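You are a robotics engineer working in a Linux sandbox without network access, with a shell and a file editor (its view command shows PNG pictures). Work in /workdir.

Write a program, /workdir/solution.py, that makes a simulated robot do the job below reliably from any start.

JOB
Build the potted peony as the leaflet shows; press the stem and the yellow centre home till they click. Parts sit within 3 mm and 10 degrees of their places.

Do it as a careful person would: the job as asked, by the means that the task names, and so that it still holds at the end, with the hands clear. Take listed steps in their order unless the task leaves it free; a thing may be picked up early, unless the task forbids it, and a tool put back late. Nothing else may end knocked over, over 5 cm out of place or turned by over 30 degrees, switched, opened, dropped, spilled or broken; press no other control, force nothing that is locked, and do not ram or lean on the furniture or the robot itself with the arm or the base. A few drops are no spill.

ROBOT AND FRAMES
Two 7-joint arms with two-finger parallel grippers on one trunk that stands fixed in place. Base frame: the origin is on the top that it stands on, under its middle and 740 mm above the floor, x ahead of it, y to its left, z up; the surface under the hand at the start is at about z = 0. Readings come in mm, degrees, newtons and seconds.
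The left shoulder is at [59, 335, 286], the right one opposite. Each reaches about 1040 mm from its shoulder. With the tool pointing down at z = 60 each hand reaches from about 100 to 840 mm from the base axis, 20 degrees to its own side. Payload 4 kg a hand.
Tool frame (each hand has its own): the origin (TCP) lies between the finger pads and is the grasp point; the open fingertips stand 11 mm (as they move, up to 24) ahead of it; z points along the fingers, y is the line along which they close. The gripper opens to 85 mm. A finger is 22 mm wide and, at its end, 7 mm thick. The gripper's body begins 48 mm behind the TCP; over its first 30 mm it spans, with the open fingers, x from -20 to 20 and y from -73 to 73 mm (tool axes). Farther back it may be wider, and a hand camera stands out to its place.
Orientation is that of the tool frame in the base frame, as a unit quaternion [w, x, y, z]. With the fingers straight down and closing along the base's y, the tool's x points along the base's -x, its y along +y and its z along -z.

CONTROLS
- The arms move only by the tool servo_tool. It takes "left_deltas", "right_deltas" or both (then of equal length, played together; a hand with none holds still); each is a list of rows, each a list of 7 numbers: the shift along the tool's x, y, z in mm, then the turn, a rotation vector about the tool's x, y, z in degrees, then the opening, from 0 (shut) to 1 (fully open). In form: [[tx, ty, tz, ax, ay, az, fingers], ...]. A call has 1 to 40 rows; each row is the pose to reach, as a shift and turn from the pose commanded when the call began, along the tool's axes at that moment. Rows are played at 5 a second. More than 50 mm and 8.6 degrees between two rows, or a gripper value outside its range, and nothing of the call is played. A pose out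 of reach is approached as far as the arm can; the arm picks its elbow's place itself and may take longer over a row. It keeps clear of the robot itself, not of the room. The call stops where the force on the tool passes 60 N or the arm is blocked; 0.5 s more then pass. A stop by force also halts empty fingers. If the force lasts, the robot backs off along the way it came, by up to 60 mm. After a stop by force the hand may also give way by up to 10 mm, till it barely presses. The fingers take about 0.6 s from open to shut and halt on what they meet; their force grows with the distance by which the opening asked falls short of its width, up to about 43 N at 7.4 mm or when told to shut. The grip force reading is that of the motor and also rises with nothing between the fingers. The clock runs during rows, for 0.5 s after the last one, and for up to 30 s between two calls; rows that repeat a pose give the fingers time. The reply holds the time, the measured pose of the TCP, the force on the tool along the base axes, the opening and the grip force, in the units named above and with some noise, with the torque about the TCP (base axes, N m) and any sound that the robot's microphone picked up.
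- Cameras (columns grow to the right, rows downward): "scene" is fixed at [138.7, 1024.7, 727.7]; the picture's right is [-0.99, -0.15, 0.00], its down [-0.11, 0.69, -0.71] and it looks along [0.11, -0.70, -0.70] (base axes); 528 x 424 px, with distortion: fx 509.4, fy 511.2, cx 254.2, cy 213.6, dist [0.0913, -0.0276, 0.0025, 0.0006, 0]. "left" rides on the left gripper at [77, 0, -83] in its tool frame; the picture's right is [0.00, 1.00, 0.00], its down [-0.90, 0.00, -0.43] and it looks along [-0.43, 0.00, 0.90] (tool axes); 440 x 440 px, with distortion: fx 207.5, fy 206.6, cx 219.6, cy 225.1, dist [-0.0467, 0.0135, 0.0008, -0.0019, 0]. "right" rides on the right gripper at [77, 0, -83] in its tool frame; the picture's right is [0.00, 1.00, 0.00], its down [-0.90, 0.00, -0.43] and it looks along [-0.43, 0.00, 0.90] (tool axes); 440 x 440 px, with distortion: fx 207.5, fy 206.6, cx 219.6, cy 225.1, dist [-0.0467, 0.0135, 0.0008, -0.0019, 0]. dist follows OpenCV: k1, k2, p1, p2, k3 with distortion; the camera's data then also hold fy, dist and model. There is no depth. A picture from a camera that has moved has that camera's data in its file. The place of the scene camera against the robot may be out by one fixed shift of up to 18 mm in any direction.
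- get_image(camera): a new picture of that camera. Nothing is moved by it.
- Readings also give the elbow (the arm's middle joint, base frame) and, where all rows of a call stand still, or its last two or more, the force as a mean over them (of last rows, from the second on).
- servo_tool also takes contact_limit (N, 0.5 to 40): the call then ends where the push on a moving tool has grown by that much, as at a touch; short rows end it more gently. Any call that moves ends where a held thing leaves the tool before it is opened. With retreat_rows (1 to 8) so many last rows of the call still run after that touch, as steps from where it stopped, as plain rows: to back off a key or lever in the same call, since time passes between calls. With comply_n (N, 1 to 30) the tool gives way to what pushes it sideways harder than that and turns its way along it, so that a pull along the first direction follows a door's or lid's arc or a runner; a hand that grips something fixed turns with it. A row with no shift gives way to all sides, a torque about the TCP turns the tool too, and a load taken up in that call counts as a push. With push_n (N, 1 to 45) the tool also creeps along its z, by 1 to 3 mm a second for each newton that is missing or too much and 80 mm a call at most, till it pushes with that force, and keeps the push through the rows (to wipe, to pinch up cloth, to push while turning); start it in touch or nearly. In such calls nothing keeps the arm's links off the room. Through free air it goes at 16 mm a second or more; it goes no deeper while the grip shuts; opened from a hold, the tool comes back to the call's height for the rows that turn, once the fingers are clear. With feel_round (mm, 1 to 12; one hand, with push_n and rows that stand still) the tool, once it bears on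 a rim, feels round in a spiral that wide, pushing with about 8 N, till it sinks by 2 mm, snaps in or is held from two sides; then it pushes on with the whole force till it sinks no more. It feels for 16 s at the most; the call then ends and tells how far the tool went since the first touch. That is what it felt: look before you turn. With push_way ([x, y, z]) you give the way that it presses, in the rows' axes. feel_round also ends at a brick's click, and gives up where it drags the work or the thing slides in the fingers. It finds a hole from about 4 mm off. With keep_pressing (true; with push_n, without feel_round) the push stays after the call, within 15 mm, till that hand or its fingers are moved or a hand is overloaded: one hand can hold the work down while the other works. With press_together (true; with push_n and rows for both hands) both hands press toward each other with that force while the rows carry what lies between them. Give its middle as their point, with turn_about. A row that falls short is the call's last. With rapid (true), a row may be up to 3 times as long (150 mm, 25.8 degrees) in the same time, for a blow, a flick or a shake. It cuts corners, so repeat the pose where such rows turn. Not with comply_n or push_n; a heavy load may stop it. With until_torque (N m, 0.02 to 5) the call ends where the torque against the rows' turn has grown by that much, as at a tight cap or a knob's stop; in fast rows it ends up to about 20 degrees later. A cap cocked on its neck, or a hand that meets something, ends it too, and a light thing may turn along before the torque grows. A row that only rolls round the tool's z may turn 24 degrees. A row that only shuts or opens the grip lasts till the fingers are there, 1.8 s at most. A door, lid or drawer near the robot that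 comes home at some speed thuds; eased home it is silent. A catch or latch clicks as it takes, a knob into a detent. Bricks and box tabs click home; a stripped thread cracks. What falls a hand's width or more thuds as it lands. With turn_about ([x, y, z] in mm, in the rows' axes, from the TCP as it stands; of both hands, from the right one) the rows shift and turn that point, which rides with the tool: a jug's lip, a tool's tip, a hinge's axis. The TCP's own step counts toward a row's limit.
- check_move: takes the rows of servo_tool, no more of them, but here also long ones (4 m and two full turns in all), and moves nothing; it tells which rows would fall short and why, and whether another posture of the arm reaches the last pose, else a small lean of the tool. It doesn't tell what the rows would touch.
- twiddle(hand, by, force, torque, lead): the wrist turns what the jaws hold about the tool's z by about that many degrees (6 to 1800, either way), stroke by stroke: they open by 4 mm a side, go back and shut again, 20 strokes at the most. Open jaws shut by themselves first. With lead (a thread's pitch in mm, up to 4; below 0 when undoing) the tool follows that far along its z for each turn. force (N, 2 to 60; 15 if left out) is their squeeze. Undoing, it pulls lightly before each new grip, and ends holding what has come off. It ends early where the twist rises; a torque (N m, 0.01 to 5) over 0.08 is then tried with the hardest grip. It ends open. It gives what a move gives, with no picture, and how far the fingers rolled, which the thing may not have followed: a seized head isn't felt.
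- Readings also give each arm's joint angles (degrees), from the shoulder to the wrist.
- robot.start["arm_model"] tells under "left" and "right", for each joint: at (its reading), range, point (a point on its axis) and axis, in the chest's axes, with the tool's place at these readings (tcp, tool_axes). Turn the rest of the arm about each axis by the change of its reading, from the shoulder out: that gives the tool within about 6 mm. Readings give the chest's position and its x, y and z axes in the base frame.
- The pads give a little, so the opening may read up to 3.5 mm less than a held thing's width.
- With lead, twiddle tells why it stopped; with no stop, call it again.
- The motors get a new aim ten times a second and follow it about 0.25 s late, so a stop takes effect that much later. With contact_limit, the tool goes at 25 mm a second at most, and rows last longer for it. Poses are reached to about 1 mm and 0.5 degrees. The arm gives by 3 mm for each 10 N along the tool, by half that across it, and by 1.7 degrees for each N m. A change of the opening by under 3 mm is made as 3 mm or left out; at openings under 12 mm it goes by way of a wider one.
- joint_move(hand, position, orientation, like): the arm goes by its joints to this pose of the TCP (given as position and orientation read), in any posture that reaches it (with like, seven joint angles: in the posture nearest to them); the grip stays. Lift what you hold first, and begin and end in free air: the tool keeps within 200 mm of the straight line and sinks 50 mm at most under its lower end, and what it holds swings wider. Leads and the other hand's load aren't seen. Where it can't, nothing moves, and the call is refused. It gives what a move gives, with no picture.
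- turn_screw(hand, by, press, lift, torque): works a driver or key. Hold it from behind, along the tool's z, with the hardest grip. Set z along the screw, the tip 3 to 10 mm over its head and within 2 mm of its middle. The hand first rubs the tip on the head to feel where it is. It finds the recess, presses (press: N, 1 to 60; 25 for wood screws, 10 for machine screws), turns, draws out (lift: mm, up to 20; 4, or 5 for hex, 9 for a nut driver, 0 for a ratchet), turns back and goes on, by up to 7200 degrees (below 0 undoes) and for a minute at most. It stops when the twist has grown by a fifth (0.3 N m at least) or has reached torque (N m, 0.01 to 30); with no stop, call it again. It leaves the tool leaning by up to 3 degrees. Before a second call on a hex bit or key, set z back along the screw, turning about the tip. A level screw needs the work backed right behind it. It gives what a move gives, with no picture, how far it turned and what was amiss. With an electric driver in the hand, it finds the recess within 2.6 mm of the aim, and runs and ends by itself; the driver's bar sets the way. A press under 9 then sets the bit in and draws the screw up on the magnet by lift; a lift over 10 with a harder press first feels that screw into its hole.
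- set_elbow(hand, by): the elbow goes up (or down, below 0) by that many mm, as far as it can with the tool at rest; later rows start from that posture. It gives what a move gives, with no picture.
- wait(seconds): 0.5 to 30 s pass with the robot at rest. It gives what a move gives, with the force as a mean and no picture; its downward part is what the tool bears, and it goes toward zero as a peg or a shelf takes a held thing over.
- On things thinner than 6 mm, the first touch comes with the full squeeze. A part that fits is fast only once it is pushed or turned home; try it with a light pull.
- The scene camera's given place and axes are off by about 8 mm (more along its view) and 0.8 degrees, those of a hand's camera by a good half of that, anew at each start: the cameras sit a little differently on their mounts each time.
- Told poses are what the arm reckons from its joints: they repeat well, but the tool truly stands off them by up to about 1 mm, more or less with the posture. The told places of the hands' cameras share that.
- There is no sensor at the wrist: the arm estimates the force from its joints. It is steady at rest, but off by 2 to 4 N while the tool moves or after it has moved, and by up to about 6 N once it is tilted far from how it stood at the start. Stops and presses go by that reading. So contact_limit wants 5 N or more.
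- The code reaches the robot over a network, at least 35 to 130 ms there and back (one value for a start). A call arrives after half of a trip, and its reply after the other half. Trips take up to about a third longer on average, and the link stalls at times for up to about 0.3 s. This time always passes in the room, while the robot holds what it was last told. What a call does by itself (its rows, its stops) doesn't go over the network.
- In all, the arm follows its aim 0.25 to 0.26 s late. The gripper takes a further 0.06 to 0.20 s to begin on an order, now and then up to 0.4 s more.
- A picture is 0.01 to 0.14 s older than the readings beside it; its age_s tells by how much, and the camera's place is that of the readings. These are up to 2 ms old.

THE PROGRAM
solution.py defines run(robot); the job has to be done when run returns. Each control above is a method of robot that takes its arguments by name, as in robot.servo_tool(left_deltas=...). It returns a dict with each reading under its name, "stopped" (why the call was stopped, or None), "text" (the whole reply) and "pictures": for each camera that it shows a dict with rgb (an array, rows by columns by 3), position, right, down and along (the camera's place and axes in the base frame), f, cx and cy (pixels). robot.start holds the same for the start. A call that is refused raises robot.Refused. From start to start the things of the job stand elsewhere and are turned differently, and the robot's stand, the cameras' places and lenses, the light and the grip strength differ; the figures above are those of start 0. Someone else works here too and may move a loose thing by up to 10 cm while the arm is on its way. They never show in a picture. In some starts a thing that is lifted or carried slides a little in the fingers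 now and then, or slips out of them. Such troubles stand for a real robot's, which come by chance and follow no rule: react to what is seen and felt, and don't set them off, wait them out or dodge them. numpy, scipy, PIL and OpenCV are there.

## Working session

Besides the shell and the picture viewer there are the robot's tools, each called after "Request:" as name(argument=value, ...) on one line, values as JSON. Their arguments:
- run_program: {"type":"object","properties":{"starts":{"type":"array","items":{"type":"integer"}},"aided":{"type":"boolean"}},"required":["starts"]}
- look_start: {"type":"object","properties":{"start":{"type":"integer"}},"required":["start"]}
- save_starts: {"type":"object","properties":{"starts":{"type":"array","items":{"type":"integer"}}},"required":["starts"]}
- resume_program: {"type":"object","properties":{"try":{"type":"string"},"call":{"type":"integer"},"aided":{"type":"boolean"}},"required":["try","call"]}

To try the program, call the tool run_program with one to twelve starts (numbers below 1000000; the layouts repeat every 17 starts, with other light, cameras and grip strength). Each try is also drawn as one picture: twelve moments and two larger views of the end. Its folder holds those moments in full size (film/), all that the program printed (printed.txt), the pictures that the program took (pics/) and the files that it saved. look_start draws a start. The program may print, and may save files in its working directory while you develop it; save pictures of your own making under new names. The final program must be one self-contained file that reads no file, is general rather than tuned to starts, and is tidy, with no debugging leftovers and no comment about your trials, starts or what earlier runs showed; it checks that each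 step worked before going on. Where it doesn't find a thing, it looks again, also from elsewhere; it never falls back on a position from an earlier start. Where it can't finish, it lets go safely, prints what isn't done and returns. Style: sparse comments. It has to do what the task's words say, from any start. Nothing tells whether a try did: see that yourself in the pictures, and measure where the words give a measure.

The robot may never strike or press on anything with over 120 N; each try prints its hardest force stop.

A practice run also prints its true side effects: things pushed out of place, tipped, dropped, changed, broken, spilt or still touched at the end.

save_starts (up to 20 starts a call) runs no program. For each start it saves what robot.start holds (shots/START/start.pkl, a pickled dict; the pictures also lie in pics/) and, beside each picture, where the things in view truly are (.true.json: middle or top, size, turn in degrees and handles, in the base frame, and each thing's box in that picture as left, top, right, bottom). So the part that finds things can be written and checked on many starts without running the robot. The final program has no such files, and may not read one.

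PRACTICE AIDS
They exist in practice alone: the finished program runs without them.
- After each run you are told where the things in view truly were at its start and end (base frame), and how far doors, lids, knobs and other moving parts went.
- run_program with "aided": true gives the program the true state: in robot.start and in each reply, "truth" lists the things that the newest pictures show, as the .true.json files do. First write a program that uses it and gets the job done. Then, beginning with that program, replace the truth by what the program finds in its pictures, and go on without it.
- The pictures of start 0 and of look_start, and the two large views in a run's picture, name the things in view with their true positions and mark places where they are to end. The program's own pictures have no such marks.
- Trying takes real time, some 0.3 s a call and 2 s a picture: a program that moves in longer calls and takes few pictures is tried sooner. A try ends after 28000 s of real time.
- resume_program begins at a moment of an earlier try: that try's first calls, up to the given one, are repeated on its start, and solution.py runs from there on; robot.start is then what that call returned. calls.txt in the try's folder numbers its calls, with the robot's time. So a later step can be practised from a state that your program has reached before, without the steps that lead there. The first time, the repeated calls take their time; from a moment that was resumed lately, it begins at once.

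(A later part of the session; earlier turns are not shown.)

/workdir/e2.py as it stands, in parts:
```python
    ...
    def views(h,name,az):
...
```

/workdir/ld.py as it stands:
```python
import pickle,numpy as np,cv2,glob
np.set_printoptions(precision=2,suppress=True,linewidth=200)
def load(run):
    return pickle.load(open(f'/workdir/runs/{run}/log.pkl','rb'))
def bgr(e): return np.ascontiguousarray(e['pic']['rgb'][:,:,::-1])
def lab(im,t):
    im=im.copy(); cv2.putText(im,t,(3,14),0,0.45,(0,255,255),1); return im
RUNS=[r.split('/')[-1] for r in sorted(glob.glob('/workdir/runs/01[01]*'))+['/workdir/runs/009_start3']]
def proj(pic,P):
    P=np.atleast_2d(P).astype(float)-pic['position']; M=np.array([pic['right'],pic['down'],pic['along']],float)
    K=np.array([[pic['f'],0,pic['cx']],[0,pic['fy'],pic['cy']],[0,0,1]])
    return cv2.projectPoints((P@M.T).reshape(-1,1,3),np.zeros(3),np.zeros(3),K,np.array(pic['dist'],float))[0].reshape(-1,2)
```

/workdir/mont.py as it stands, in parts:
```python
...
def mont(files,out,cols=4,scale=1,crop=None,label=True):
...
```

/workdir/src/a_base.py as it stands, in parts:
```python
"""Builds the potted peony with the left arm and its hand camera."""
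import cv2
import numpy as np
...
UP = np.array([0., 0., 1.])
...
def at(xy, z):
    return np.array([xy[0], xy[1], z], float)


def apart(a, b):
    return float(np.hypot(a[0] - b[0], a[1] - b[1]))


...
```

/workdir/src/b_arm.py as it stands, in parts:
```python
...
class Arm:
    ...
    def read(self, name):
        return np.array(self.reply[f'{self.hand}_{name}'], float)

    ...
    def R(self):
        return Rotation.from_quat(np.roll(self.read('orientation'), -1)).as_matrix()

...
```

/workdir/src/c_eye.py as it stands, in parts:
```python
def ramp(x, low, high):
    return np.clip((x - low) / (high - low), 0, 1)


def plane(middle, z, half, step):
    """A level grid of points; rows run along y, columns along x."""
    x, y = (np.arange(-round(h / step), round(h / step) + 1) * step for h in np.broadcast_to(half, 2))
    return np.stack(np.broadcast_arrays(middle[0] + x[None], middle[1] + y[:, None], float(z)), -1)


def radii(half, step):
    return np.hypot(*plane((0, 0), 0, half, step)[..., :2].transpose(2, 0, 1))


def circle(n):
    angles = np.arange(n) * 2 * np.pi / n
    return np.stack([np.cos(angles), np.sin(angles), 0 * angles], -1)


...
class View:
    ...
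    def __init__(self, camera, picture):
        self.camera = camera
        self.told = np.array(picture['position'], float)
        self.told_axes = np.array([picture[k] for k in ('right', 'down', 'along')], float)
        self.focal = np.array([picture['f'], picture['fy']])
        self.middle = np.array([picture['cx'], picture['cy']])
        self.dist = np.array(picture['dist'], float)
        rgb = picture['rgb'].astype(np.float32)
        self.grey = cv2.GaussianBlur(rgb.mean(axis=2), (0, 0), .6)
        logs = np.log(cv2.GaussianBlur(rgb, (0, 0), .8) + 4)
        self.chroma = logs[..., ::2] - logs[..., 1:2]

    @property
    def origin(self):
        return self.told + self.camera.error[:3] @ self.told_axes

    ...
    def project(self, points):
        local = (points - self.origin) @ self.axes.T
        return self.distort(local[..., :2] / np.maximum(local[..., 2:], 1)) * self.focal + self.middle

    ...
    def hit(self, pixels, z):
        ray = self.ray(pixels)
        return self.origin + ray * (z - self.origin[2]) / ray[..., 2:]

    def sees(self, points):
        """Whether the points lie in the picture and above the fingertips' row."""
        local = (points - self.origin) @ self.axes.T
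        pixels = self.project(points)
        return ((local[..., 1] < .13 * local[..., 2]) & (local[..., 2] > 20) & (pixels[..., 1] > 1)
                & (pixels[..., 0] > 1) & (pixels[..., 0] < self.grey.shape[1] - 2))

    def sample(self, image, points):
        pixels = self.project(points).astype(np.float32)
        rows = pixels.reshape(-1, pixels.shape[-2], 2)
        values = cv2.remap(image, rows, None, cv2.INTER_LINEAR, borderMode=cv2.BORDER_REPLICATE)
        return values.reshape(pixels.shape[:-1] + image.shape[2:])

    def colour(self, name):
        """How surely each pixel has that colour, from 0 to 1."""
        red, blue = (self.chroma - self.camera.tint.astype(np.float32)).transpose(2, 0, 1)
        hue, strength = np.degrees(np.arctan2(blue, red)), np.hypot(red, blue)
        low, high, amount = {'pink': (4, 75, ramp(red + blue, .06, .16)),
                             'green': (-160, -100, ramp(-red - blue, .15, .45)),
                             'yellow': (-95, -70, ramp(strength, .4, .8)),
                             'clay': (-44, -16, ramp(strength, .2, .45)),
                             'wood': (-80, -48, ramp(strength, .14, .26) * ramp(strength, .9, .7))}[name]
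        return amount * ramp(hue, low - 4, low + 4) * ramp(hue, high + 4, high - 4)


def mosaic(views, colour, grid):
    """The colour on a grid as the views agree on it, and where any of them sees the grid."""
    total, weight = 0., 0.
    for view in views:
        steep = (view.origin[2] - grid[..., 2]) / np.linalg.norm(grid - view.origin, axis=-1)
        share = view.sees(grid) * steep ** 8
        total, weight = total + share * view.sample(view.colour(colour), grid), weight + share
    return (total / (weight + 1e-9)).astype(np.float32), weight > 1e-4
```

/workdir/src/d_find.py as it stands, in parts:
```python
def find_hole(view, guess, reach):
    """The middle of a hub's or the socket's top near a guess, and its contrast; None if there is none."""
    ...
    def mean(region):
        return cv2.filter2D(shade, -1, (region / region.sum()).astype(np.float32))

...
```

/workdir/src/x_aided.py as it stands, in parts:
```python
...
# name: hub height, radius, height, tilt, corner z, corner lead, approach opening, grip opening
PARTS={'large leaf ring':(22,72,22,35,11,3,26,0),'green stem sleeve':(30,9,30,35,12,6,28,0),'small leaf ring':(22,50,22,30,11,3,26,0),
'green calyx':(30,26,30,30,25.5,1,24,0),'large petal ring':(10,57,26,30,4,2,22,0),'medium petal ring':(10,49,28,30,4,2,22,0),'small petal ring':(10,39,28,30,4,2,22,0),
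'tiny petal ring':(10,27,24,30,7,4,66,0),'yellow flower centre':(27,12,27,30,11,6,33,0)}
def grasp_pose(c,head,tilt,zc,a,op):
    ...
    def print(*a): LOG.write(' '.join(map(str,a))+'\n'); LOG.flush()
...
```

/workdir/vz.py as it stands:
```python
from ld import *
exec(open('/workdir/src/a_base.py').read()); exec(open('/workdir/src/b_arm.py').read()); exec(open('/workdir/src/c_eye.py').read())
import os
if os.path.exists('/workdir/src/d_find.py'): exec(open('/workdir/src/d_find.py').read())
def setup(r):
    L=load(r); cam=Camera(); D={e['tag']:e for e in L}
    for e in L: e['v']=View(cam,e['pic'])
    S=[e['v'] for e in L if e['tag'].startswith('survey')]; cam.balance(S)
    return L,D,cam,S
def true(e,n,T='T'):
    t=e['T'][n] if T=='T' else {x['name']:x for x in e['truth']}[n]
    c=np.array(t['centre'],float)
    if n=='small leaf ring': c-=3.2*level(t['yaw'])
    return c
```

View /workdir/v/m.png

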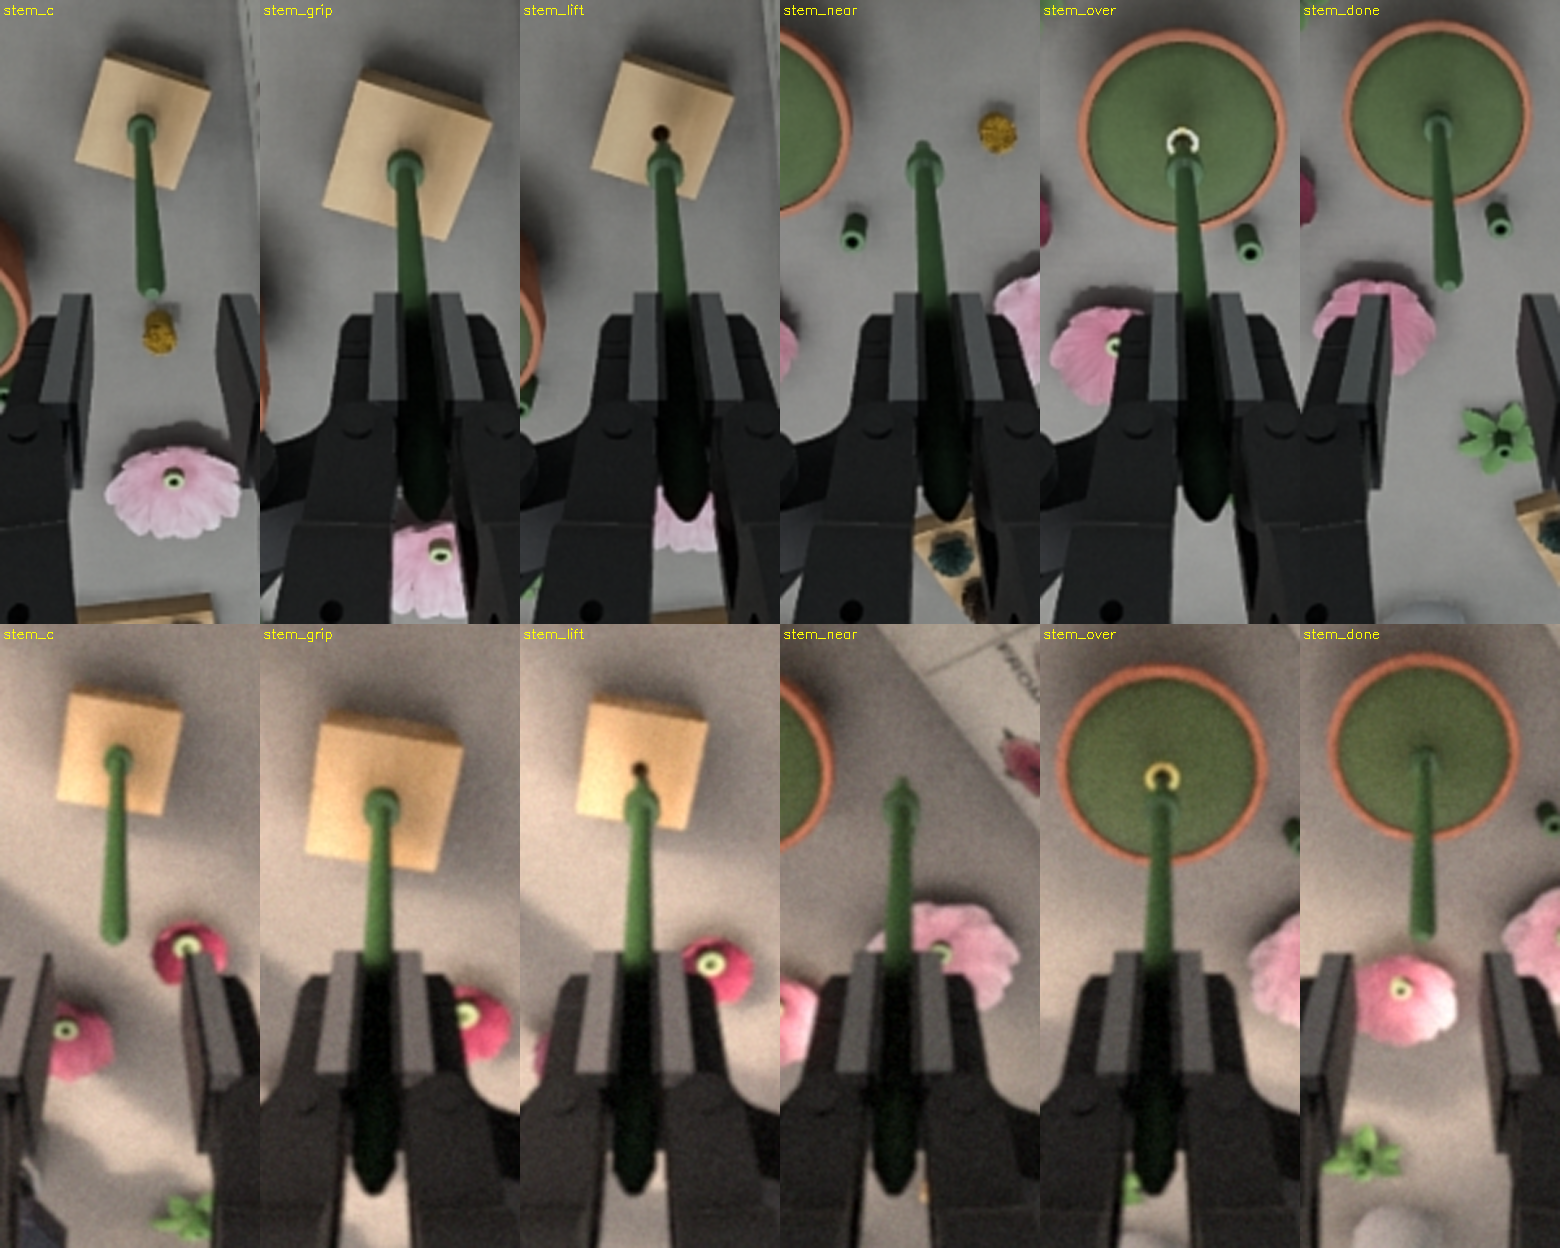

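View /workdir/v/m2.png

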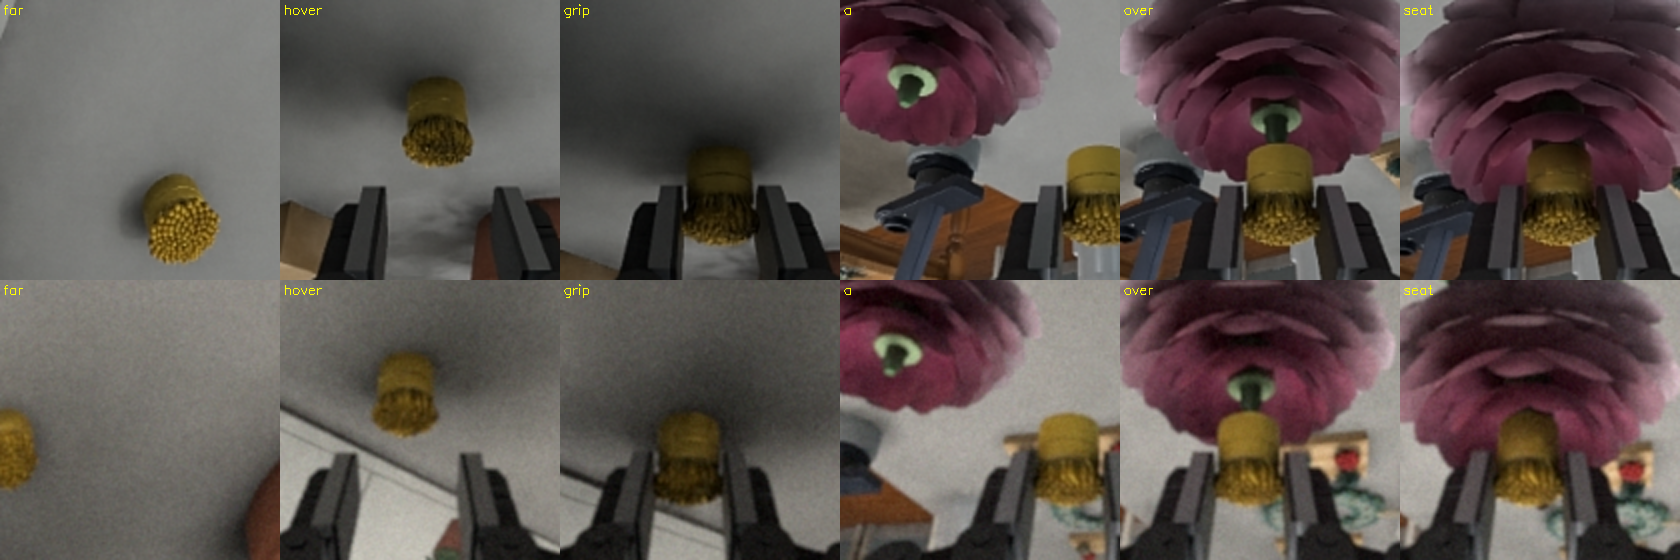

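```bash
cd /workdir && cat > t.py <<'E'
from vz import *; from mont import mont
H={'large leaf ring':22,'green stem sleeve':30,'small leaf ring':22,'green calyx':30,'large petal ring':10,'medium petal ring':10,'small petal ring':10,'tiny petal ring':10,'yellow flower centre':0}
ERR=pickle.load(open('err.pkl','rb')); acc={n:[] for n in H}; prof={n:[] for n in H}; sat={n:[] for n in H}
rr=np.arange(0,80.); zz=np.arange(0,36.)
for r in RUNS:
    if r in('011_start7',) or not r.startswith('011'): continue
    L,D,cam,S=setup(r); cam.error=ERR[r]
    for n in H:
        t=n.replace(' ','_')
        if t+'_grip' not in D or D[t+'_grip']['op']<5: continue
        col='pink' if 'petal' in n else 'yellow' if 'yellow' in n else 'green'
        c=true(D[t+'_far'],n)
        if H[n]: c=find_hole(D[t+'_far']['v'],at(c,H[n]),10)[0]
        P=at(c,0)+circle(90)[None,None]*rr[None,:,None,None]+zz[:,None,None,None]*UP
        occ=np.ones(P.shape[:-1])
        for v in [D[t+k]['v'] for k in('_far','_far2','_hover','_grip')]:
            m=v.colour(col) if col!='pink' else np.maximum(v.colour('pink'),v.colour('green'))
            occ=np.minimum(occ,np.where(v.sees(P),v.sample(m,P),1))
        acc[n].append((occ>.5).mean(-1))
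        v=D[t+'_far']['v']; q=at(c,14)+circle(60)[None]*np.arange(13,20.)[:,None,None]
        sat[n].append(np.median((v.sample(v.chroma,q)-cam.tint).reshape(-1,2),0))
ims=[]
for n in H:
    a=np.mean(acc[n],0); im=cv2.resize(cv2.applyColorMap((a[::-1]*255).astype(np.uint8),cv2.COLORMAP_TURBO),None,fx=6,fy=6,interpolation=0)
    for x in range(0,80,10): cv2.line(im,(x*6+3,0),(x*6+3,216),(255,255,255),1)
    for z in range(0,36,10): cv2.line(im,(0,213-z*6),(480,213-z*6),(255,255,255),1)
    ims.append(lab(im,n)); s=np.array(sat[n]); print(n,s.mean(0),s.min(0),s.max(0))
mont(ims,'v/m.png',3)
E
python3 -W ignore t.py
```

```text
large leaf ring [-0.37 -0.32] [-0.43 -0.42] [-0.35 -0.28]
green stem sleeve [-0.01 -0.01] [-0.03 -0.02] [0.   0.01]
small leaf ring [-0.32 -0.4 ] [-0.33 -0.41] [-0.31 -0.38]
green calyx [-0.31 -0.35] [-0.34 -0.43] [-0.29 -0.31]
large petal ring [0.26 0.13] [0.15 0.12] [0.3  0.14]
medium petal ring [0.42 0.19] [0.38 0.18] [0.45 0.2 ]
small petal ring [0.64 0.29] [0.61 0.28] [0.68 0.3 ]
tiny petal ring [0.79 0.37] [0.78 0.34] [0.82 0.39]
yellow flower centre [ 0.04 -0.08] [ 0.02 -0.11] [ 0.07 -0.04]
```

View /workdir/v/m.png

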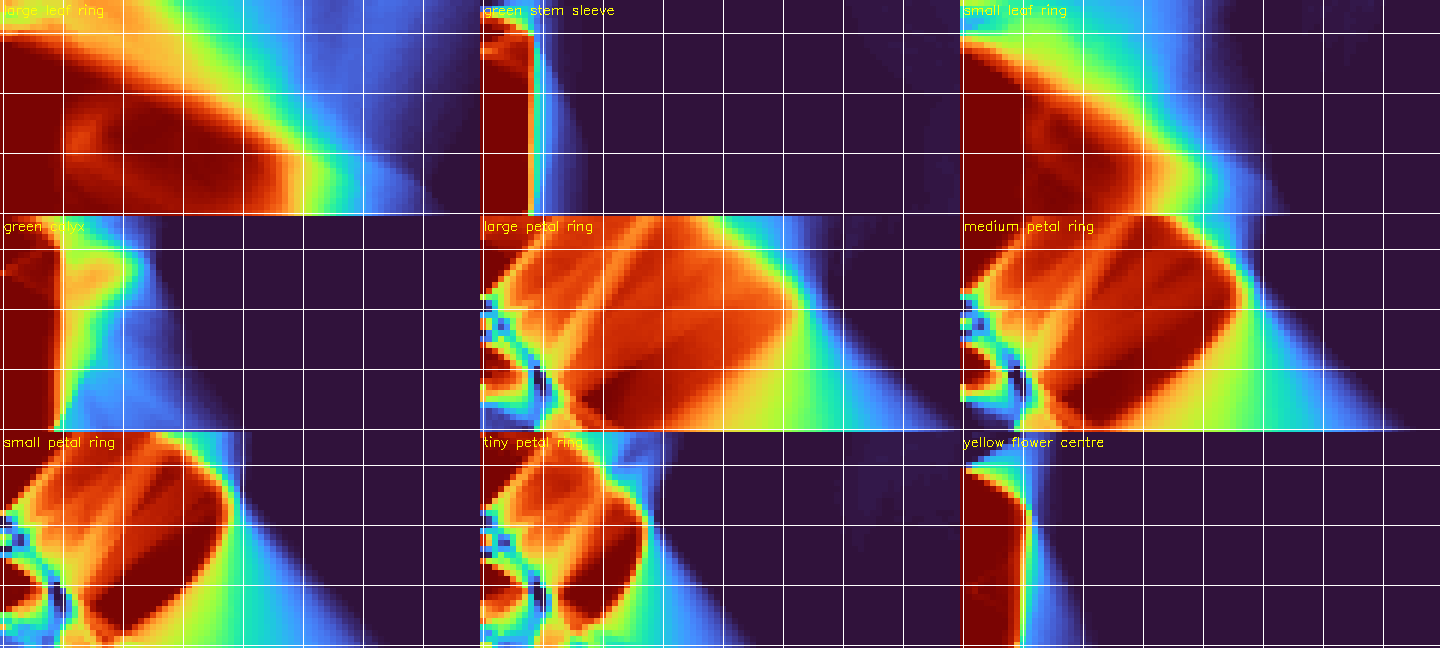

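```bash
cd /workdir && cat > src/a_parts.py <<'E'


class Thing(NamedTuple):
    name: str
    colour: str
    rim: tuple          # radius at which the colour ends, and the height there
    size: tuple         # outer radius and height
    hub: float = 0.     # height of the hub's top
    redness: float = 0.
    grasp: tuple = ()   # tilt, height of the fingers' low corner, its distance from the axis, opening
    width: float = 17.  # between the fingers


POT = Thing('pot', 'green', (49, 78), (56, 84), 82)
BLOCK = Thing('stem holder', 'wood', (34, 34), (43, 34))
PARTS = [Thing('large leaf ring', 'green', (57, 7), (74, 22), 22, 0, (35, 11, 3, 26)),
         Thing('stem sleeve', 'green', (9.5, 20), (9, 30), 30, 0, (35, 12, 6, 28)),
         Thing('small leaf ring', 'green', (41, 6), (53, 22), 22, 0, (30, 11, 3, 26)),
         Thing('calyx', 'green', (22, 26), (27, 30), 30, 0, (30, 25.5, 1, 24)),
         Thing('large petal ring', 'pink', (53, 21), (58, 26), 10, .26, (30, 4, 2, 22)),
         Thing('medium petal ring', 'pink', (47, 22), (50, 28), 10, .42, (30, 4, 2, 22)),
         Thing('small petal ring', 'pink', (38, 22), (40, 28), 10, .64, (30, 4, 2, 22)),
         Thing('tiny petal ring', 'pink', (28, 20), (29, 24), 10, .79, (30, 7, 4, 66), 53),
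         Thing('yellow centre', 'yellow', (12, 16), (12, 27), 0, 0, (30, 11, 6, 33), 23.5)]
E
sed -i 's/^import cv2/from typing import NamedTuple\n\nimport cv2/' src/a_base.py
python3 - <<'E'
s=open('/workdir/src/c_eye.py').read()
s=s.replace("""        self.chroma = logs[..., ::2] - logs[..., 1:2]
""","""        self.chroma = logs[..., ::2] - logs[..., 1:2]
        self.rgb, self.colours = rgb, {}
""")
a=s.index("    def colour(self, name):"); b=s.index("def mosaic")
s=s[:a]+'''    def colour(self, name):
        """How surely each pixel has that colour, from 0 to 1; or its redness or its strength of colour."""
        if not self.colours:
            red, blue = (self.chroma - self.camera.tint.astype(np.float32)).transpose(2, 0, 1)
            hue, strength = np.degrees(np.arctan2(blue, red)), np.hypot(red, blue)

            def within(low, high):
                return ramp(hue, low - 4, low + 4) * ramp(hue, high + 4, high - 4)

            glare = .7 * ramp(self.rgb[..., 0], 244, 252)
            self.colours = {'pink': np.maximum(within(4, 75) * ramp(red + blue, .06, .16), glare * (blue > -.08)),
                            'green': within(-160, -100) * ramp(-red - blue, .15, .45),
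                            'yellow': within(-95, -70) * ramp(strength, .4, .8),
                            'clay': within(-44, -16) * ramp(strength, .2, .45),
                            'wood': within(-90, -48) * ramp(strength, .1, .22) * ramp(strength, .9, .7),
                            'redness': red, 'strength': strength}
        return self.colours[name]


'''+s[b:]
s=s.replace("""    return (total / (weight + 1e-9)).astype(np.float32), weight > 1e-4""","""    return (total / (weight + 1e-9)).astype(np.float32), weight > 1e-4""")
open('/workdir/src/c_eye.py','w').write(s)
E
cat >> src/d_find.py <<'E'


def likeness(views, thing, middle, half, step=2.5):
    """A grid, and at each of its points how much the views look like the thing standing there."""
    radius, z = thing.rim
    outer = radius * (1.3 if thing in PARTS[:3:2] else 1.1) + 4
    grid = plane(middle, z, np.add(half, outer + 12), step)
    r = radii(outer + 12, step)
    colour, seen = mosaic(views, thing.colour, grid)

    def mean(image, low, high):
        kernel = ((r >= low) & (r <= high)).astype(np.float32)
        share = cv2.filter2D(seen.astype(np.float32), -1, kernel / kernel.sum())
        return cv2.filter2D(image * seen, -1, kernel / kernel.sum()) / np.maximum(share, .4)

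    inner = .85 * radius
    score = mean(colour, min(14, inner - 12), inner) - mean(colour, outer, outer + 12)
    score = score - .5 * np.abs(mean(colour, inner, 2 * radius - inner) - .5)
    if thing is POT:
        score = (score + mean(mosaic(views, 'clay', grid)[0], 50, 54)) / 1.7
    if thing is BLOCK:
        score = .8 * score + .3 * mean(mosaic(views, 'green', grid)[0], 0, 8)
    if thing.redness:
        score = score - 2 * np.maximum(np.abs(mean(mosaic(views, 'redness', grid)[0], 14, 21) - thing.redness) - .06, 0)
    near = (np.abs(grid[..., :2] - middle[:2]) <= half).all(axis=-1)
    return grid, np.where(seen & near, score, -1)


def steepest(views, point):
    seeing = [v for v in views if v.sees(point[None])[0]]
    return sorted(seeing, key=lambda v: apart(v.origin, point) / (v.origin[2] - point[2]))


def candidates(views, thing, middle, half, taken=()):
    """Places where the thing may stand, the likeliest first, each with its score."""
    grid, score = likeness(views, thing, middle, half)
    for x, y, radius in taken:
        score[np.hypot(grid[..., 0] - x, grid[..., 1] - y) < radius] = -1
    peaks = np.argwhere((score == ndimage.maximum_filter(score, 9)) & (score > .3))
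    found = []
    for peak in sorted(map(tuple, peaks), key=lambda k: -score[k])[:5]:
        place, value = grid[peak], float(score[peak])
        if thing.hub:
            hole, contrast = find_hole(steepest(views, place)[0], at(place, thing.hub), 12)
            value += min(contrast, .5) - .5
            place = place if hole is None else hole
        found.append((value, place[:2]))
    return sorted(found, key=lambda c: -c[0])


def find_leaflets(views):
    """Obstacles for the leaflets: sheets that face the robot and lean back, found where views agree on them."""
    ys, zs, feet = np.arange(-460, 800, 4.), np.arange(20, 200, 4.), np.arange(380, 660, 4.)
    details = [cv2.GaussianBlur(g, (0, 0), 1) - cv2.GaussianBlur(g, (0, 0), 4) for g in (np.log(v.grey + 8) for v in views)]
    fits = []
    for foot in feet:
        sheet = np.stack(np.broadcast_arrays(foot + zs[:, None] / 2, ys[None], zs[:, None]), -1)
        seen = [(v.sample(d, sheet), v.sees(sheet)) for v, d in zip(views, details)]
        alike, total = 0., 0.
        for (a, first), (b, second) in zip(seen, seen[1:]):
            alike, total = alike + (first & second) * a * b, total + (first & second) * (a * a + b * b) / 2
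        alike, total = (ndimage.uniform_filter1d(x.mean(axis=0), 20) for x in (alike, total))
        fits.append(alike / (total + 3e-4))
    return ys, feet, np.array(fits)
E
sed -i "s#exec(open('/workdir/src/b_arm.py').read())#exec(open('/workdir/src/a_parts.py').read()); exec(open('/workdir/src/b_arm.py').read())#" vz.py
cat >> vz.py <<'E'
TN={'pot':'mossy clay pot','stem holder':'flower stem','stem sleeve':'green stem sleeve','calyx':'green calyx','yellow centre':'yellow flower centre'}
def tn(t): return TN.get(t.name,t.name)
E
cat > t.py <<'E'
from vz import *; from mont import mont
import time
ims=[]
for r in RUNS:
    L,D,cam,S=setup(r); e=[x for x in L if x['tag'].startswith('survey')][-1]
    taken=[]; out=''; t0=time.time()
    for th in [POT,BLOCK]+sorted(PARTS,key=lambda t:-t.size[0]):
        c=candidates(S,th,np.array([330,260.]),np.array([330,540.]),taken)
        if not c: out+=' NONE'; continue
        d=apart(c[0][1],true(e,tn(th))); out+=' %s%3d/%3d'%('!' if d>14 else ' ',c[0][0]*100,c[1][0]*100 if len(c)>1 else 0)
        taken.append([*c[0][1],th.size[0]])
    t1=time.time(); ys,feet,F=find_leaflets(S)
    print(r.ljust(12),out,' %.1f %.1f'%(t1-t0,time.time()-t1))
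    im=cv2.applyColorMap((np.clip(F,0,1)*255).astype(np.uint8),cv2.COLORMAP_TURBO); im=cv2.resize(im,None,fx=1.5,fy=1.5,interpolation=0)
    for n,t in e['T'].items():
        if 'leaflet' in n:
            x,y,_=t['centre']; cv2.line(im,(int((y-210+460)/4*1.5),int((x-96+24-380)/4*1.5)),(int((y+210+460)/4*1.5),int((x-96+24-380)/4*1.5)),(255,255,255))
    ims.append(lab(im,r))
mont(ims,'v/m.png',3)
print([t.name for t in sorted(PARTS,key=lambda t:-t.size[0])])
E
python3 -W ignore t.py
```

```text
010_start0      80/ 32   86/  0   89/ 36   93/ 78   85/-13   94/ 70   88/ 52   77/  0   88/-16   91/  0   83/ 45  2.7 0.4
010_start1      74/ 44   73/ 31   89/ 36   89/ 81   84/ -5   92/ 67   86/ 57   92/  0   86/ -7   75/  0   80/  0  2.1 0.4
010_start2      73/ 40   77/  0   91/ 37   90/ 79   87/-16   88/ 66   63/ 48   88/  0   96/-16 NONE   91/ 44  2.0 0.4
010_start5      85/ 44   80/ 32   89/ 38   95/ 87   87/  0   87/ 60   71/ 47   96/  0   89/  0   83/  0   87/ -2  2.0 0.3
010_start6      71/ 30   89/  0   90/ 37   95/ 88   86/  0   87/ 68   88/ 55   69/  0   91/ -9   65/  0   75/ 39  2.1 0.4
010_start8      64/  0   83/  0   88/ 22   97/ 68   71/  0   72/ 61   92/ 44   58/  0   79/-10   61/  0   58/ 31  2.1 0.4
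011_start10     74/ 36   84/ 32   89/ 32   94/ 85   82/  0   90/ 68   90/ 36   76/  0   92/-15   69/  0   87/ 28  2.4 0.5
011_start11     96/ 50   81/ 31   93/ 41   92/ 82   91/  0   89/ 78   79/ 54   91/  0   87/-13   95/  0   84/ 39  2.3 0.4
011_start12     76/ 38   86/ 31   91/ 38   97/ 84   87/  0   90/ 68   88/ 51   90/  0   91/  0   82/  0   72/ 49  2.5 0.4
011_start13     77/ 47   90/ 33   89/ 37 ! 81/ 81   87/  0 ! 69/ 32 ! 50/  0 NONE   93/ -6   74/  0   89/ 27  2.2 0.4
011_start14     83/ 42   84/  0   91/ 39   93/ 88   88/  0   82/ 72   86/ 52   92/  0   86/  0   80/  0   85/ 21  2.2 0.4
011_start15     77/ 40   88/ 33   92/ 39   93/ 83   89/  0   92/ 65   89/ 56   67/  0   92/  0   76/  0   91/ 51  2.3 0.4
011_start16     71/ 46   76/ 37   87/ 36   88/ 81   86/ 25   93/ 70   90/ 47   94/  0   88/ 48   74/  0   74/ 19  2.2 0.4
011_start4      60/ 19   87/ 35   78/ 20   97/ 73   70/  0   91/ 46   79/ 31   54/  0   83/  7   54/  0   75/ 22  2.2 0.4
011_start7      84/ 43   79/  0   90/  0   93/ 77 NONE   84/ 41   49/ 30   72/  0   87/  0   71/  0   86/ 29  2.1 0.4
011_start9      80/ 41   88/ 33   89/ 38   96/ 85   88/  0   92/ 72   86/ 50   92/  0   85/  0   78/  0   83/ 37  2.2 0.4
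009_start3      70/ 32   88/ 32   89/ 39 ! 86/ 85   88/-12 ! 71/ 45 ! 55/  0 NONE   89/ -9 NONE   68/ 26  2.0 0.4
['large leaf ring', 'large petal ring', 'small leaf ring', 'medium petal ring', 'small petal ring', 'tiny petal ring', 'calyx', 'yellow centre', 'stem sleeve']
```

View /workdir/v/m.png

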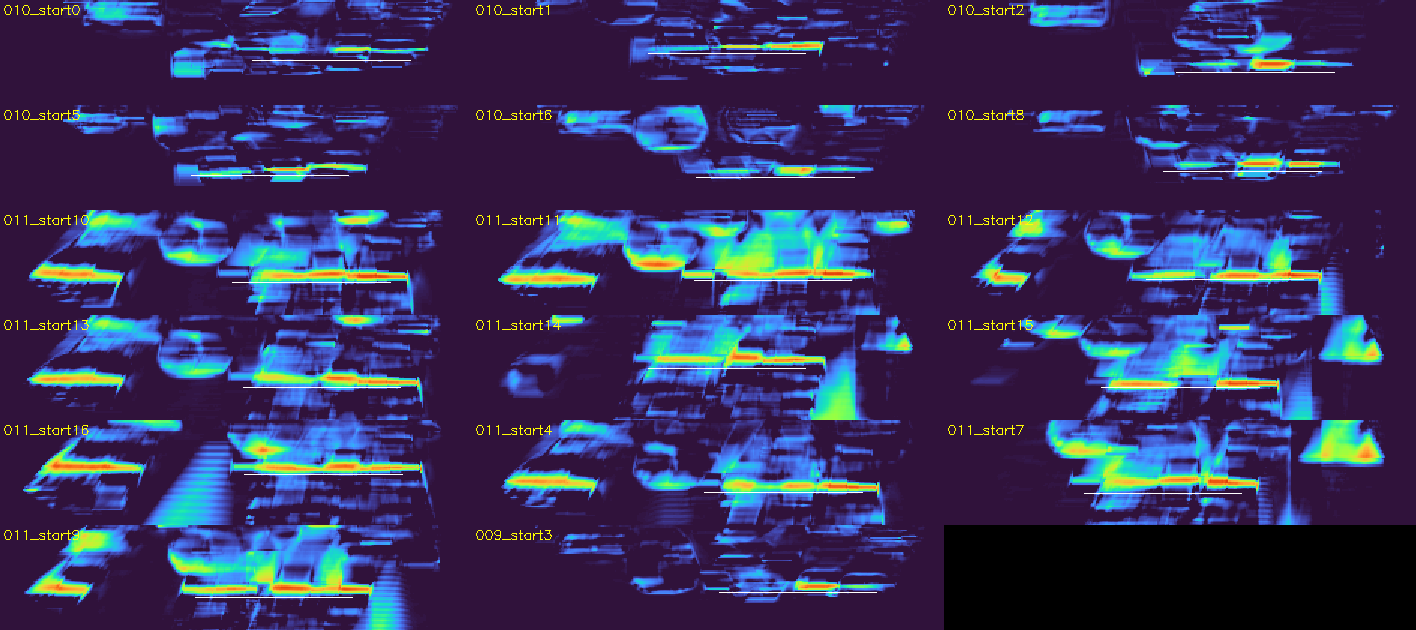

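```bash
cd /workdir && python3 - <<'E'
s=open('src/d_find.py').read()
s=s.replace("""    score = score - .5 * np.abs(mean(colour, inner, 2 * radius - inner) - .5)
""","""    score = score - .8 * np.abs(mean(colour, inner, 2 * radius - inner) - .5)
""").replace("- thing.redness) - .06, 0)","- thing.redness) - .05, 0)")
s=s.replace("""        score = score - 2 * np.maximum(np.abs(mean(mosaic(views, 'redness', grid)[0], 14, 21) - thing.redness) - .05, 0)
""","""        redness = np.maximum(mean(mosaic(views, 'redness', grid)[0], 14, 21), .22)
        score = score - 2.5 * np.maximum(np.abs(redness - thing.redness) - .04, 0)
""")
a=s.index("def find_leaflets")
s=s[:a]+'''def find_things(views, things, middle, half, taken=()):
    """The places of those things that show in the views."""
    places, taken = {}, list(taken)
    for group in ([t for t in things if t not in PARTS], [t for t in things if t in PARTS]):
        offers = [(value, place, t) for t in group for value, place in candidates(views, t, middle, half, taken)]
        for value, place, thing in sorted(offers, key=lambda offer: -offer[0]):
            if value > .4 and thing not in places and all(apart(place, t) > t[2] for t in taken):
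                places[thing] = place
                taken.append([*place, .8 * thing.size[0]])
    return places


def find_leaflets(views):
    """Obstacles for the leaflets: sheets that face the robot and lean back, found where the views agree on them."""
    ys, zs, feet = np.arange(-700, 900, 4.), np.arange(20, 200, 4.), np.arange(400, 660, 4.)
    shades = [np.log(v.grey + 8) for v in views]
    details = [cv2.GaussianBlur(s, (0, 0), 1) - cv2.GaussianBlur(s, (0, 0), 4) for s in shades]
    fits = []
    for foot in feet:
        sheet = np.stack(np.broadcast_arrays(foot + zs[:, None] / 2, ys[None], zs[:, None]), -1)
        seen = [(v.sample(d, sheet), v.sees(sheet)) for v, d in zip(views, details)]
        sums = sum((first & second) * np.array([a * b, (a * a + b * b) / 2, np.ones_like(a)])
                   for (a, first), (b, second) in zip(seen, seen[1:]))
        alike, total, shown = ndimage.uniform_filter1d(sums.mean(axis=1), 10)
        fits.append(alike / (total + 3e-4) - .3 * np.minimum(shown, 1))
    fits = ndimage.uniform_filter1d(ndimage.maximum_filter1d(fits, 3, axis=0), 106, mode='constant')
    obstacles = []
    for _ in range(2):
        i, j = np.unravel_index(fits.argmax(), fits.shape)
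        if fits[i, j] > .06:
            obstacles += [[feet[i] + 18 + back, ys[j] + side, 26, min(275, 2 * back + 30)]
                          for back in range(0, 170, 20) for side in np.linspace(-205, 205, 15)]
        fits[:, np.abs(ys - ys[j]) < 400] = -1
    return obstacles


def stem_likeness(view, spots, heights):
    """How much a green bar as wide as the stem shows above each spot."""
    out = spots - view.origin * [1, 1, 0]
    across = np.cross(UP, out) / np.linalg.norm(out, axis=-1, keepdims=True)
    points = spots[..., None, :] + heights[:, None] * UP
    middle, *sides = (view.sample(view.colour('green'), points + d * across[..., None, :]) for d in (0, -7.5, 7.5))
    return (view.sees(points) * (middle - .4 * sum(sides))).mean(axis=-1)


def find_stem(views, guess, heights, reach):
    """Where the upright stem stands at these heights, from views to both sides of it; None if it isn't seen."""
    grid = plane(guess, 0, reach, 1.5).reshape(-1, 1, 3)
    scores = np.array([stem_likeness(view, grid, heights)[:, 0] for view in views])
    best = (scores.min(axis=0) + scores.mean(axis=0)).argmax()
    if scores[:, best].min() < .15 or scores[:, best].mean() < .35:
        return None
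    spot, steps = grid[best, 0], np.arange(-8, 8.1, .25)
    for _ in range(2):
        normals, offsets = [], []
        for view in views:
            across = np.cross(UP, spot - view.origin) / apart(spot, view.origin)
            strip = view.sample(view.rgb, spot + heights[:, None, None] * UP + steps[:, None] * across)
            edges = np.linalg.norm(ndimage.gaussian_filter1d(strip, 2, axis=1, order=1), axis=2)
            edges = (edges / (edges.max(axis=1, keepdims=True) + 1)).mean(axis=0)
            pairs = (edges[:-32] * edges[32:]) ** 3
            normals.append(across[:2])
            offsets.append(pairs @ steps[16:-16] / (pairs.sum() + 1e-12))
        spot = spot + at(np.linalg.lstsq(np.array(normals), np.array(offsets), rcond=.05)[0], 0)
    return spot[:2]


def find_centre(view, guess, outline):
    """The foot of an upright solid with this outline (rows of radius and height), matched to the yellow blob."""
    foot = at(guess, 0)
    labels = ndimage.label(ndimage.binary_closing(view.colour('yellow') > .5, iterations=2))[0]
    column, row = view.project(foot + 13 * UP).round().astype(int).clip(0, len(labels) - 1)
    if not labels[row, column]:
        return None
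    blob = cv2.moments(cv2.convexHull(np.argwhere(labels == labels[row, column])[:, ::-1].astype(np.float32)))
    for _ in range(3):
        points = np.vstack([foot + radius * circle(24) + z * UP for radius, z in outline])
        model = cv2.moments(cv2.convexHull(view.project(points).astype(np.float32)))
        if not .7 < blob['m00'] / model['m00'] < 1.3:
            return None
        seen, expected = (view.hit(np.array([m['m10'], m['m01']]) / m['m00'], 13) for m in (blob, model))
        foot = foot + seen - expected
    return foot
'''
open('src/d_find.py','w').write(s)
E
cat > t.py <<'E'
from vz import *; from mont import mont
ERR=pickle.load(open('err.pkl','rb')); res={}
OUT=[(10,0),(10,16),(12,21),(9,25),(4,26.5)]
for r in RUNS:
    L,D,cam,S=setup(r); e=[x for x in L if x['tag'].startswith('survey')][-1]
    P=find_things(S,[POT,BLOCK]+PARTS,np.array([330,260.]),np.array([330,540.]))
    o=np.array(find_leaflets(S)).reshape(-1,135,4)
    print(r,[(t.name,P.get(t)) for t in [POT,BLOCK]+PARTS if t not in P or apart(P[t],true(e,tn(t)))>14],[(x[0,0]-18,x[7,1]) for x in o],[(t['centre'][0]-96,t['centre'][1]) for n,t in e['T'].items() if 'leaflet' in n])
    if r=='011_start7': continue
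    cam.error=ERR[r]
    s=true(D['stem_a'],'flower stem'); f=find_stem([D['stem_a']['v'],D['stem_b']['v']],P[BLOCK],np.arange(120,190,5.),20)
    res.setdefault('block',[]).append(f-s[:2] if f is not None else [99,99])
    seat=94
    for th in PARTS:
        t=tn(th).replace(' ','_')
        if t+'_b' in D:
            s=true(D[t+'_b'],'flower stem'); hs=np.linspace(max(seat+4,210),244,8)
            f=find_stem([D[t+'_a']['v'],D[t+'_b']['v']],s[:2]+[40,-30],hs,110); R=D[t+'_b']['R']; u=np.cross(R[:,1],UP)[:2]
            if f is None or apart(f,s)>2: print('   stem',t,f,s)
            else: res.setdefault(t,[]).append([(f-s[:2])@u,np.cross(u,f-s[:2])])
        seat+=th.hub
    t='yellow_flower_centre'
    for k in ['_far','_far2','_hover']:
        if t+k in D:
            s=true(D[t+k],tn(PARTS[-1])); f=find_centre(D[t+k]['v'],s+[2,2,0],OUT); u=(s-D[t+k]['v'].origin)[:2]; u/=np.linalg.norm(u)
            if f is None or apart(f,s)>3: print('   yellow',k,f,s)
            else: res.setdefault('y'+k,[]).append([(f-s)[:2]@u,np.cross(u,(f-s)[:2])])
for t,v in res.items(): v=np.array(v); print(t.ljust(26),v.mean(0),v.std(0),len(v))
E
python3 -W ignore t.py | sed 's/np.float64//g'
```

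```text
010_start0 [] [((508.0), (448.0)), ((424.0), (-260.0))] [(517.0, 424.0)]
   stem large_petal_ring None [348. 381. 152.]
010_start1 [] [((504.0), (244.0))] [(498.0, 220.0)]
   stem green_calyx [341.05 219.13] [342. 221. 152.]
   stem tiny_petal_ring [341.03 219.23] [342. 221. 152.]
   stem yellow_flower_centre [341.01 219.22] [342. 221. 152.]
010_start2 [('yellow centre', None)] [((548.0), (396.0)), ((436.0), (-264.0))] [(548.0, 370.0)]
010_start5 [] [((544.0), (332.0)), ((560.0), (-68.0))] [(545.0, 260.0)]
010_start6 [] [((548.0), (376.0)), ((416.0), (-292.0))] [(550.0, 349.0)]
   stem medium_petal_ring [445.04 305.97] [444. 304. 152.]
   stem small_petal_ring [445.27 305.94] [444. 304. 152.]
   stem yellow_flower_centre [445.24 305.99] [444. 304. 152.]
010_start8 [] [((532.0), (364.0))] [(532.0, 336.0)]
011_start10 [] [((552.0), (400.0)), ((552.0), (-336.0))] [(548.0, 370.0)]
011_start11 [] [((544.0), (336.0)), ((560.0), (-356.0))] [(543.0, 343.0)]
011_start12 [] [((552.0), (316.0)), ((556.0), (-432.0))] [(542.0, 289.0)]
011_start13 [] [((552.0), (428.0)), ((552.0), (-344.0))] [(549.0, 398.0)]
011_start14 [] [((492.0), (248.0)), ((652.0), (648.0))] [(498.0, 220.0)]
   yellow _far2 None [125. 252.  13.]
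011_start15 [] [((556.0), (204.0)), ((488.0), (780.0))] [(548.0, 170.0)]
011_start16 [] [((504.0), (432.0)), ((504.0), (-304.0))] [(502.0, 403.0)]
011_start4 [] [((556.0), (396.0)), ((544.0), (-140.0))] [(548.0, 370.0)]
011_start7 [('small leaf ring', None)] [((536.0), (116.0)), ((476.0), (724.0))] [(552.0, 124.0)]
011_start9 [] [((548.0), (300.0)), ((552.0), (-448.0))] [(548.0, 270.0)]
009_start3 [('yellow centre', None)] [((544.0), (400.0))] [(536.0, 409.0)]
block                      [0.1  0.14] [0.81 0.7 ] 16
large_leaf_ring            [-0.37  0.13] [0.68 0.66] 16
green_stem_sleeve          [-0.3  0.1] [0.72 0.62] 16
small_leaf_ring            [-0.35  0.09] [0.66 0.72] 16
green_calyx                [-0.43  0.04] [0.52 0.66] 14
medium_petal_ring          [-0.22  0.06] [0.84 0.67] 14
small_petal_ring           [-0.27  0.  ] [0.91 0.7 ] 14
tiny_petal_ring            [-0.4 -0. ] [0.75 0.66] 14
yellow_flower_centre       [-0.5   0.02] [0.48 0.63] 11
y_far                      [ 0.18 -0.19] [0.77 0.82] 14
y_hover                    [-0.18 -0.05] [0.9  0.95] 14
large_petal_ring           [-0.35  0.16] [0.84 0.75] 15
y_far2                     [0.41 0.14] [0.8  0.34] 7
```

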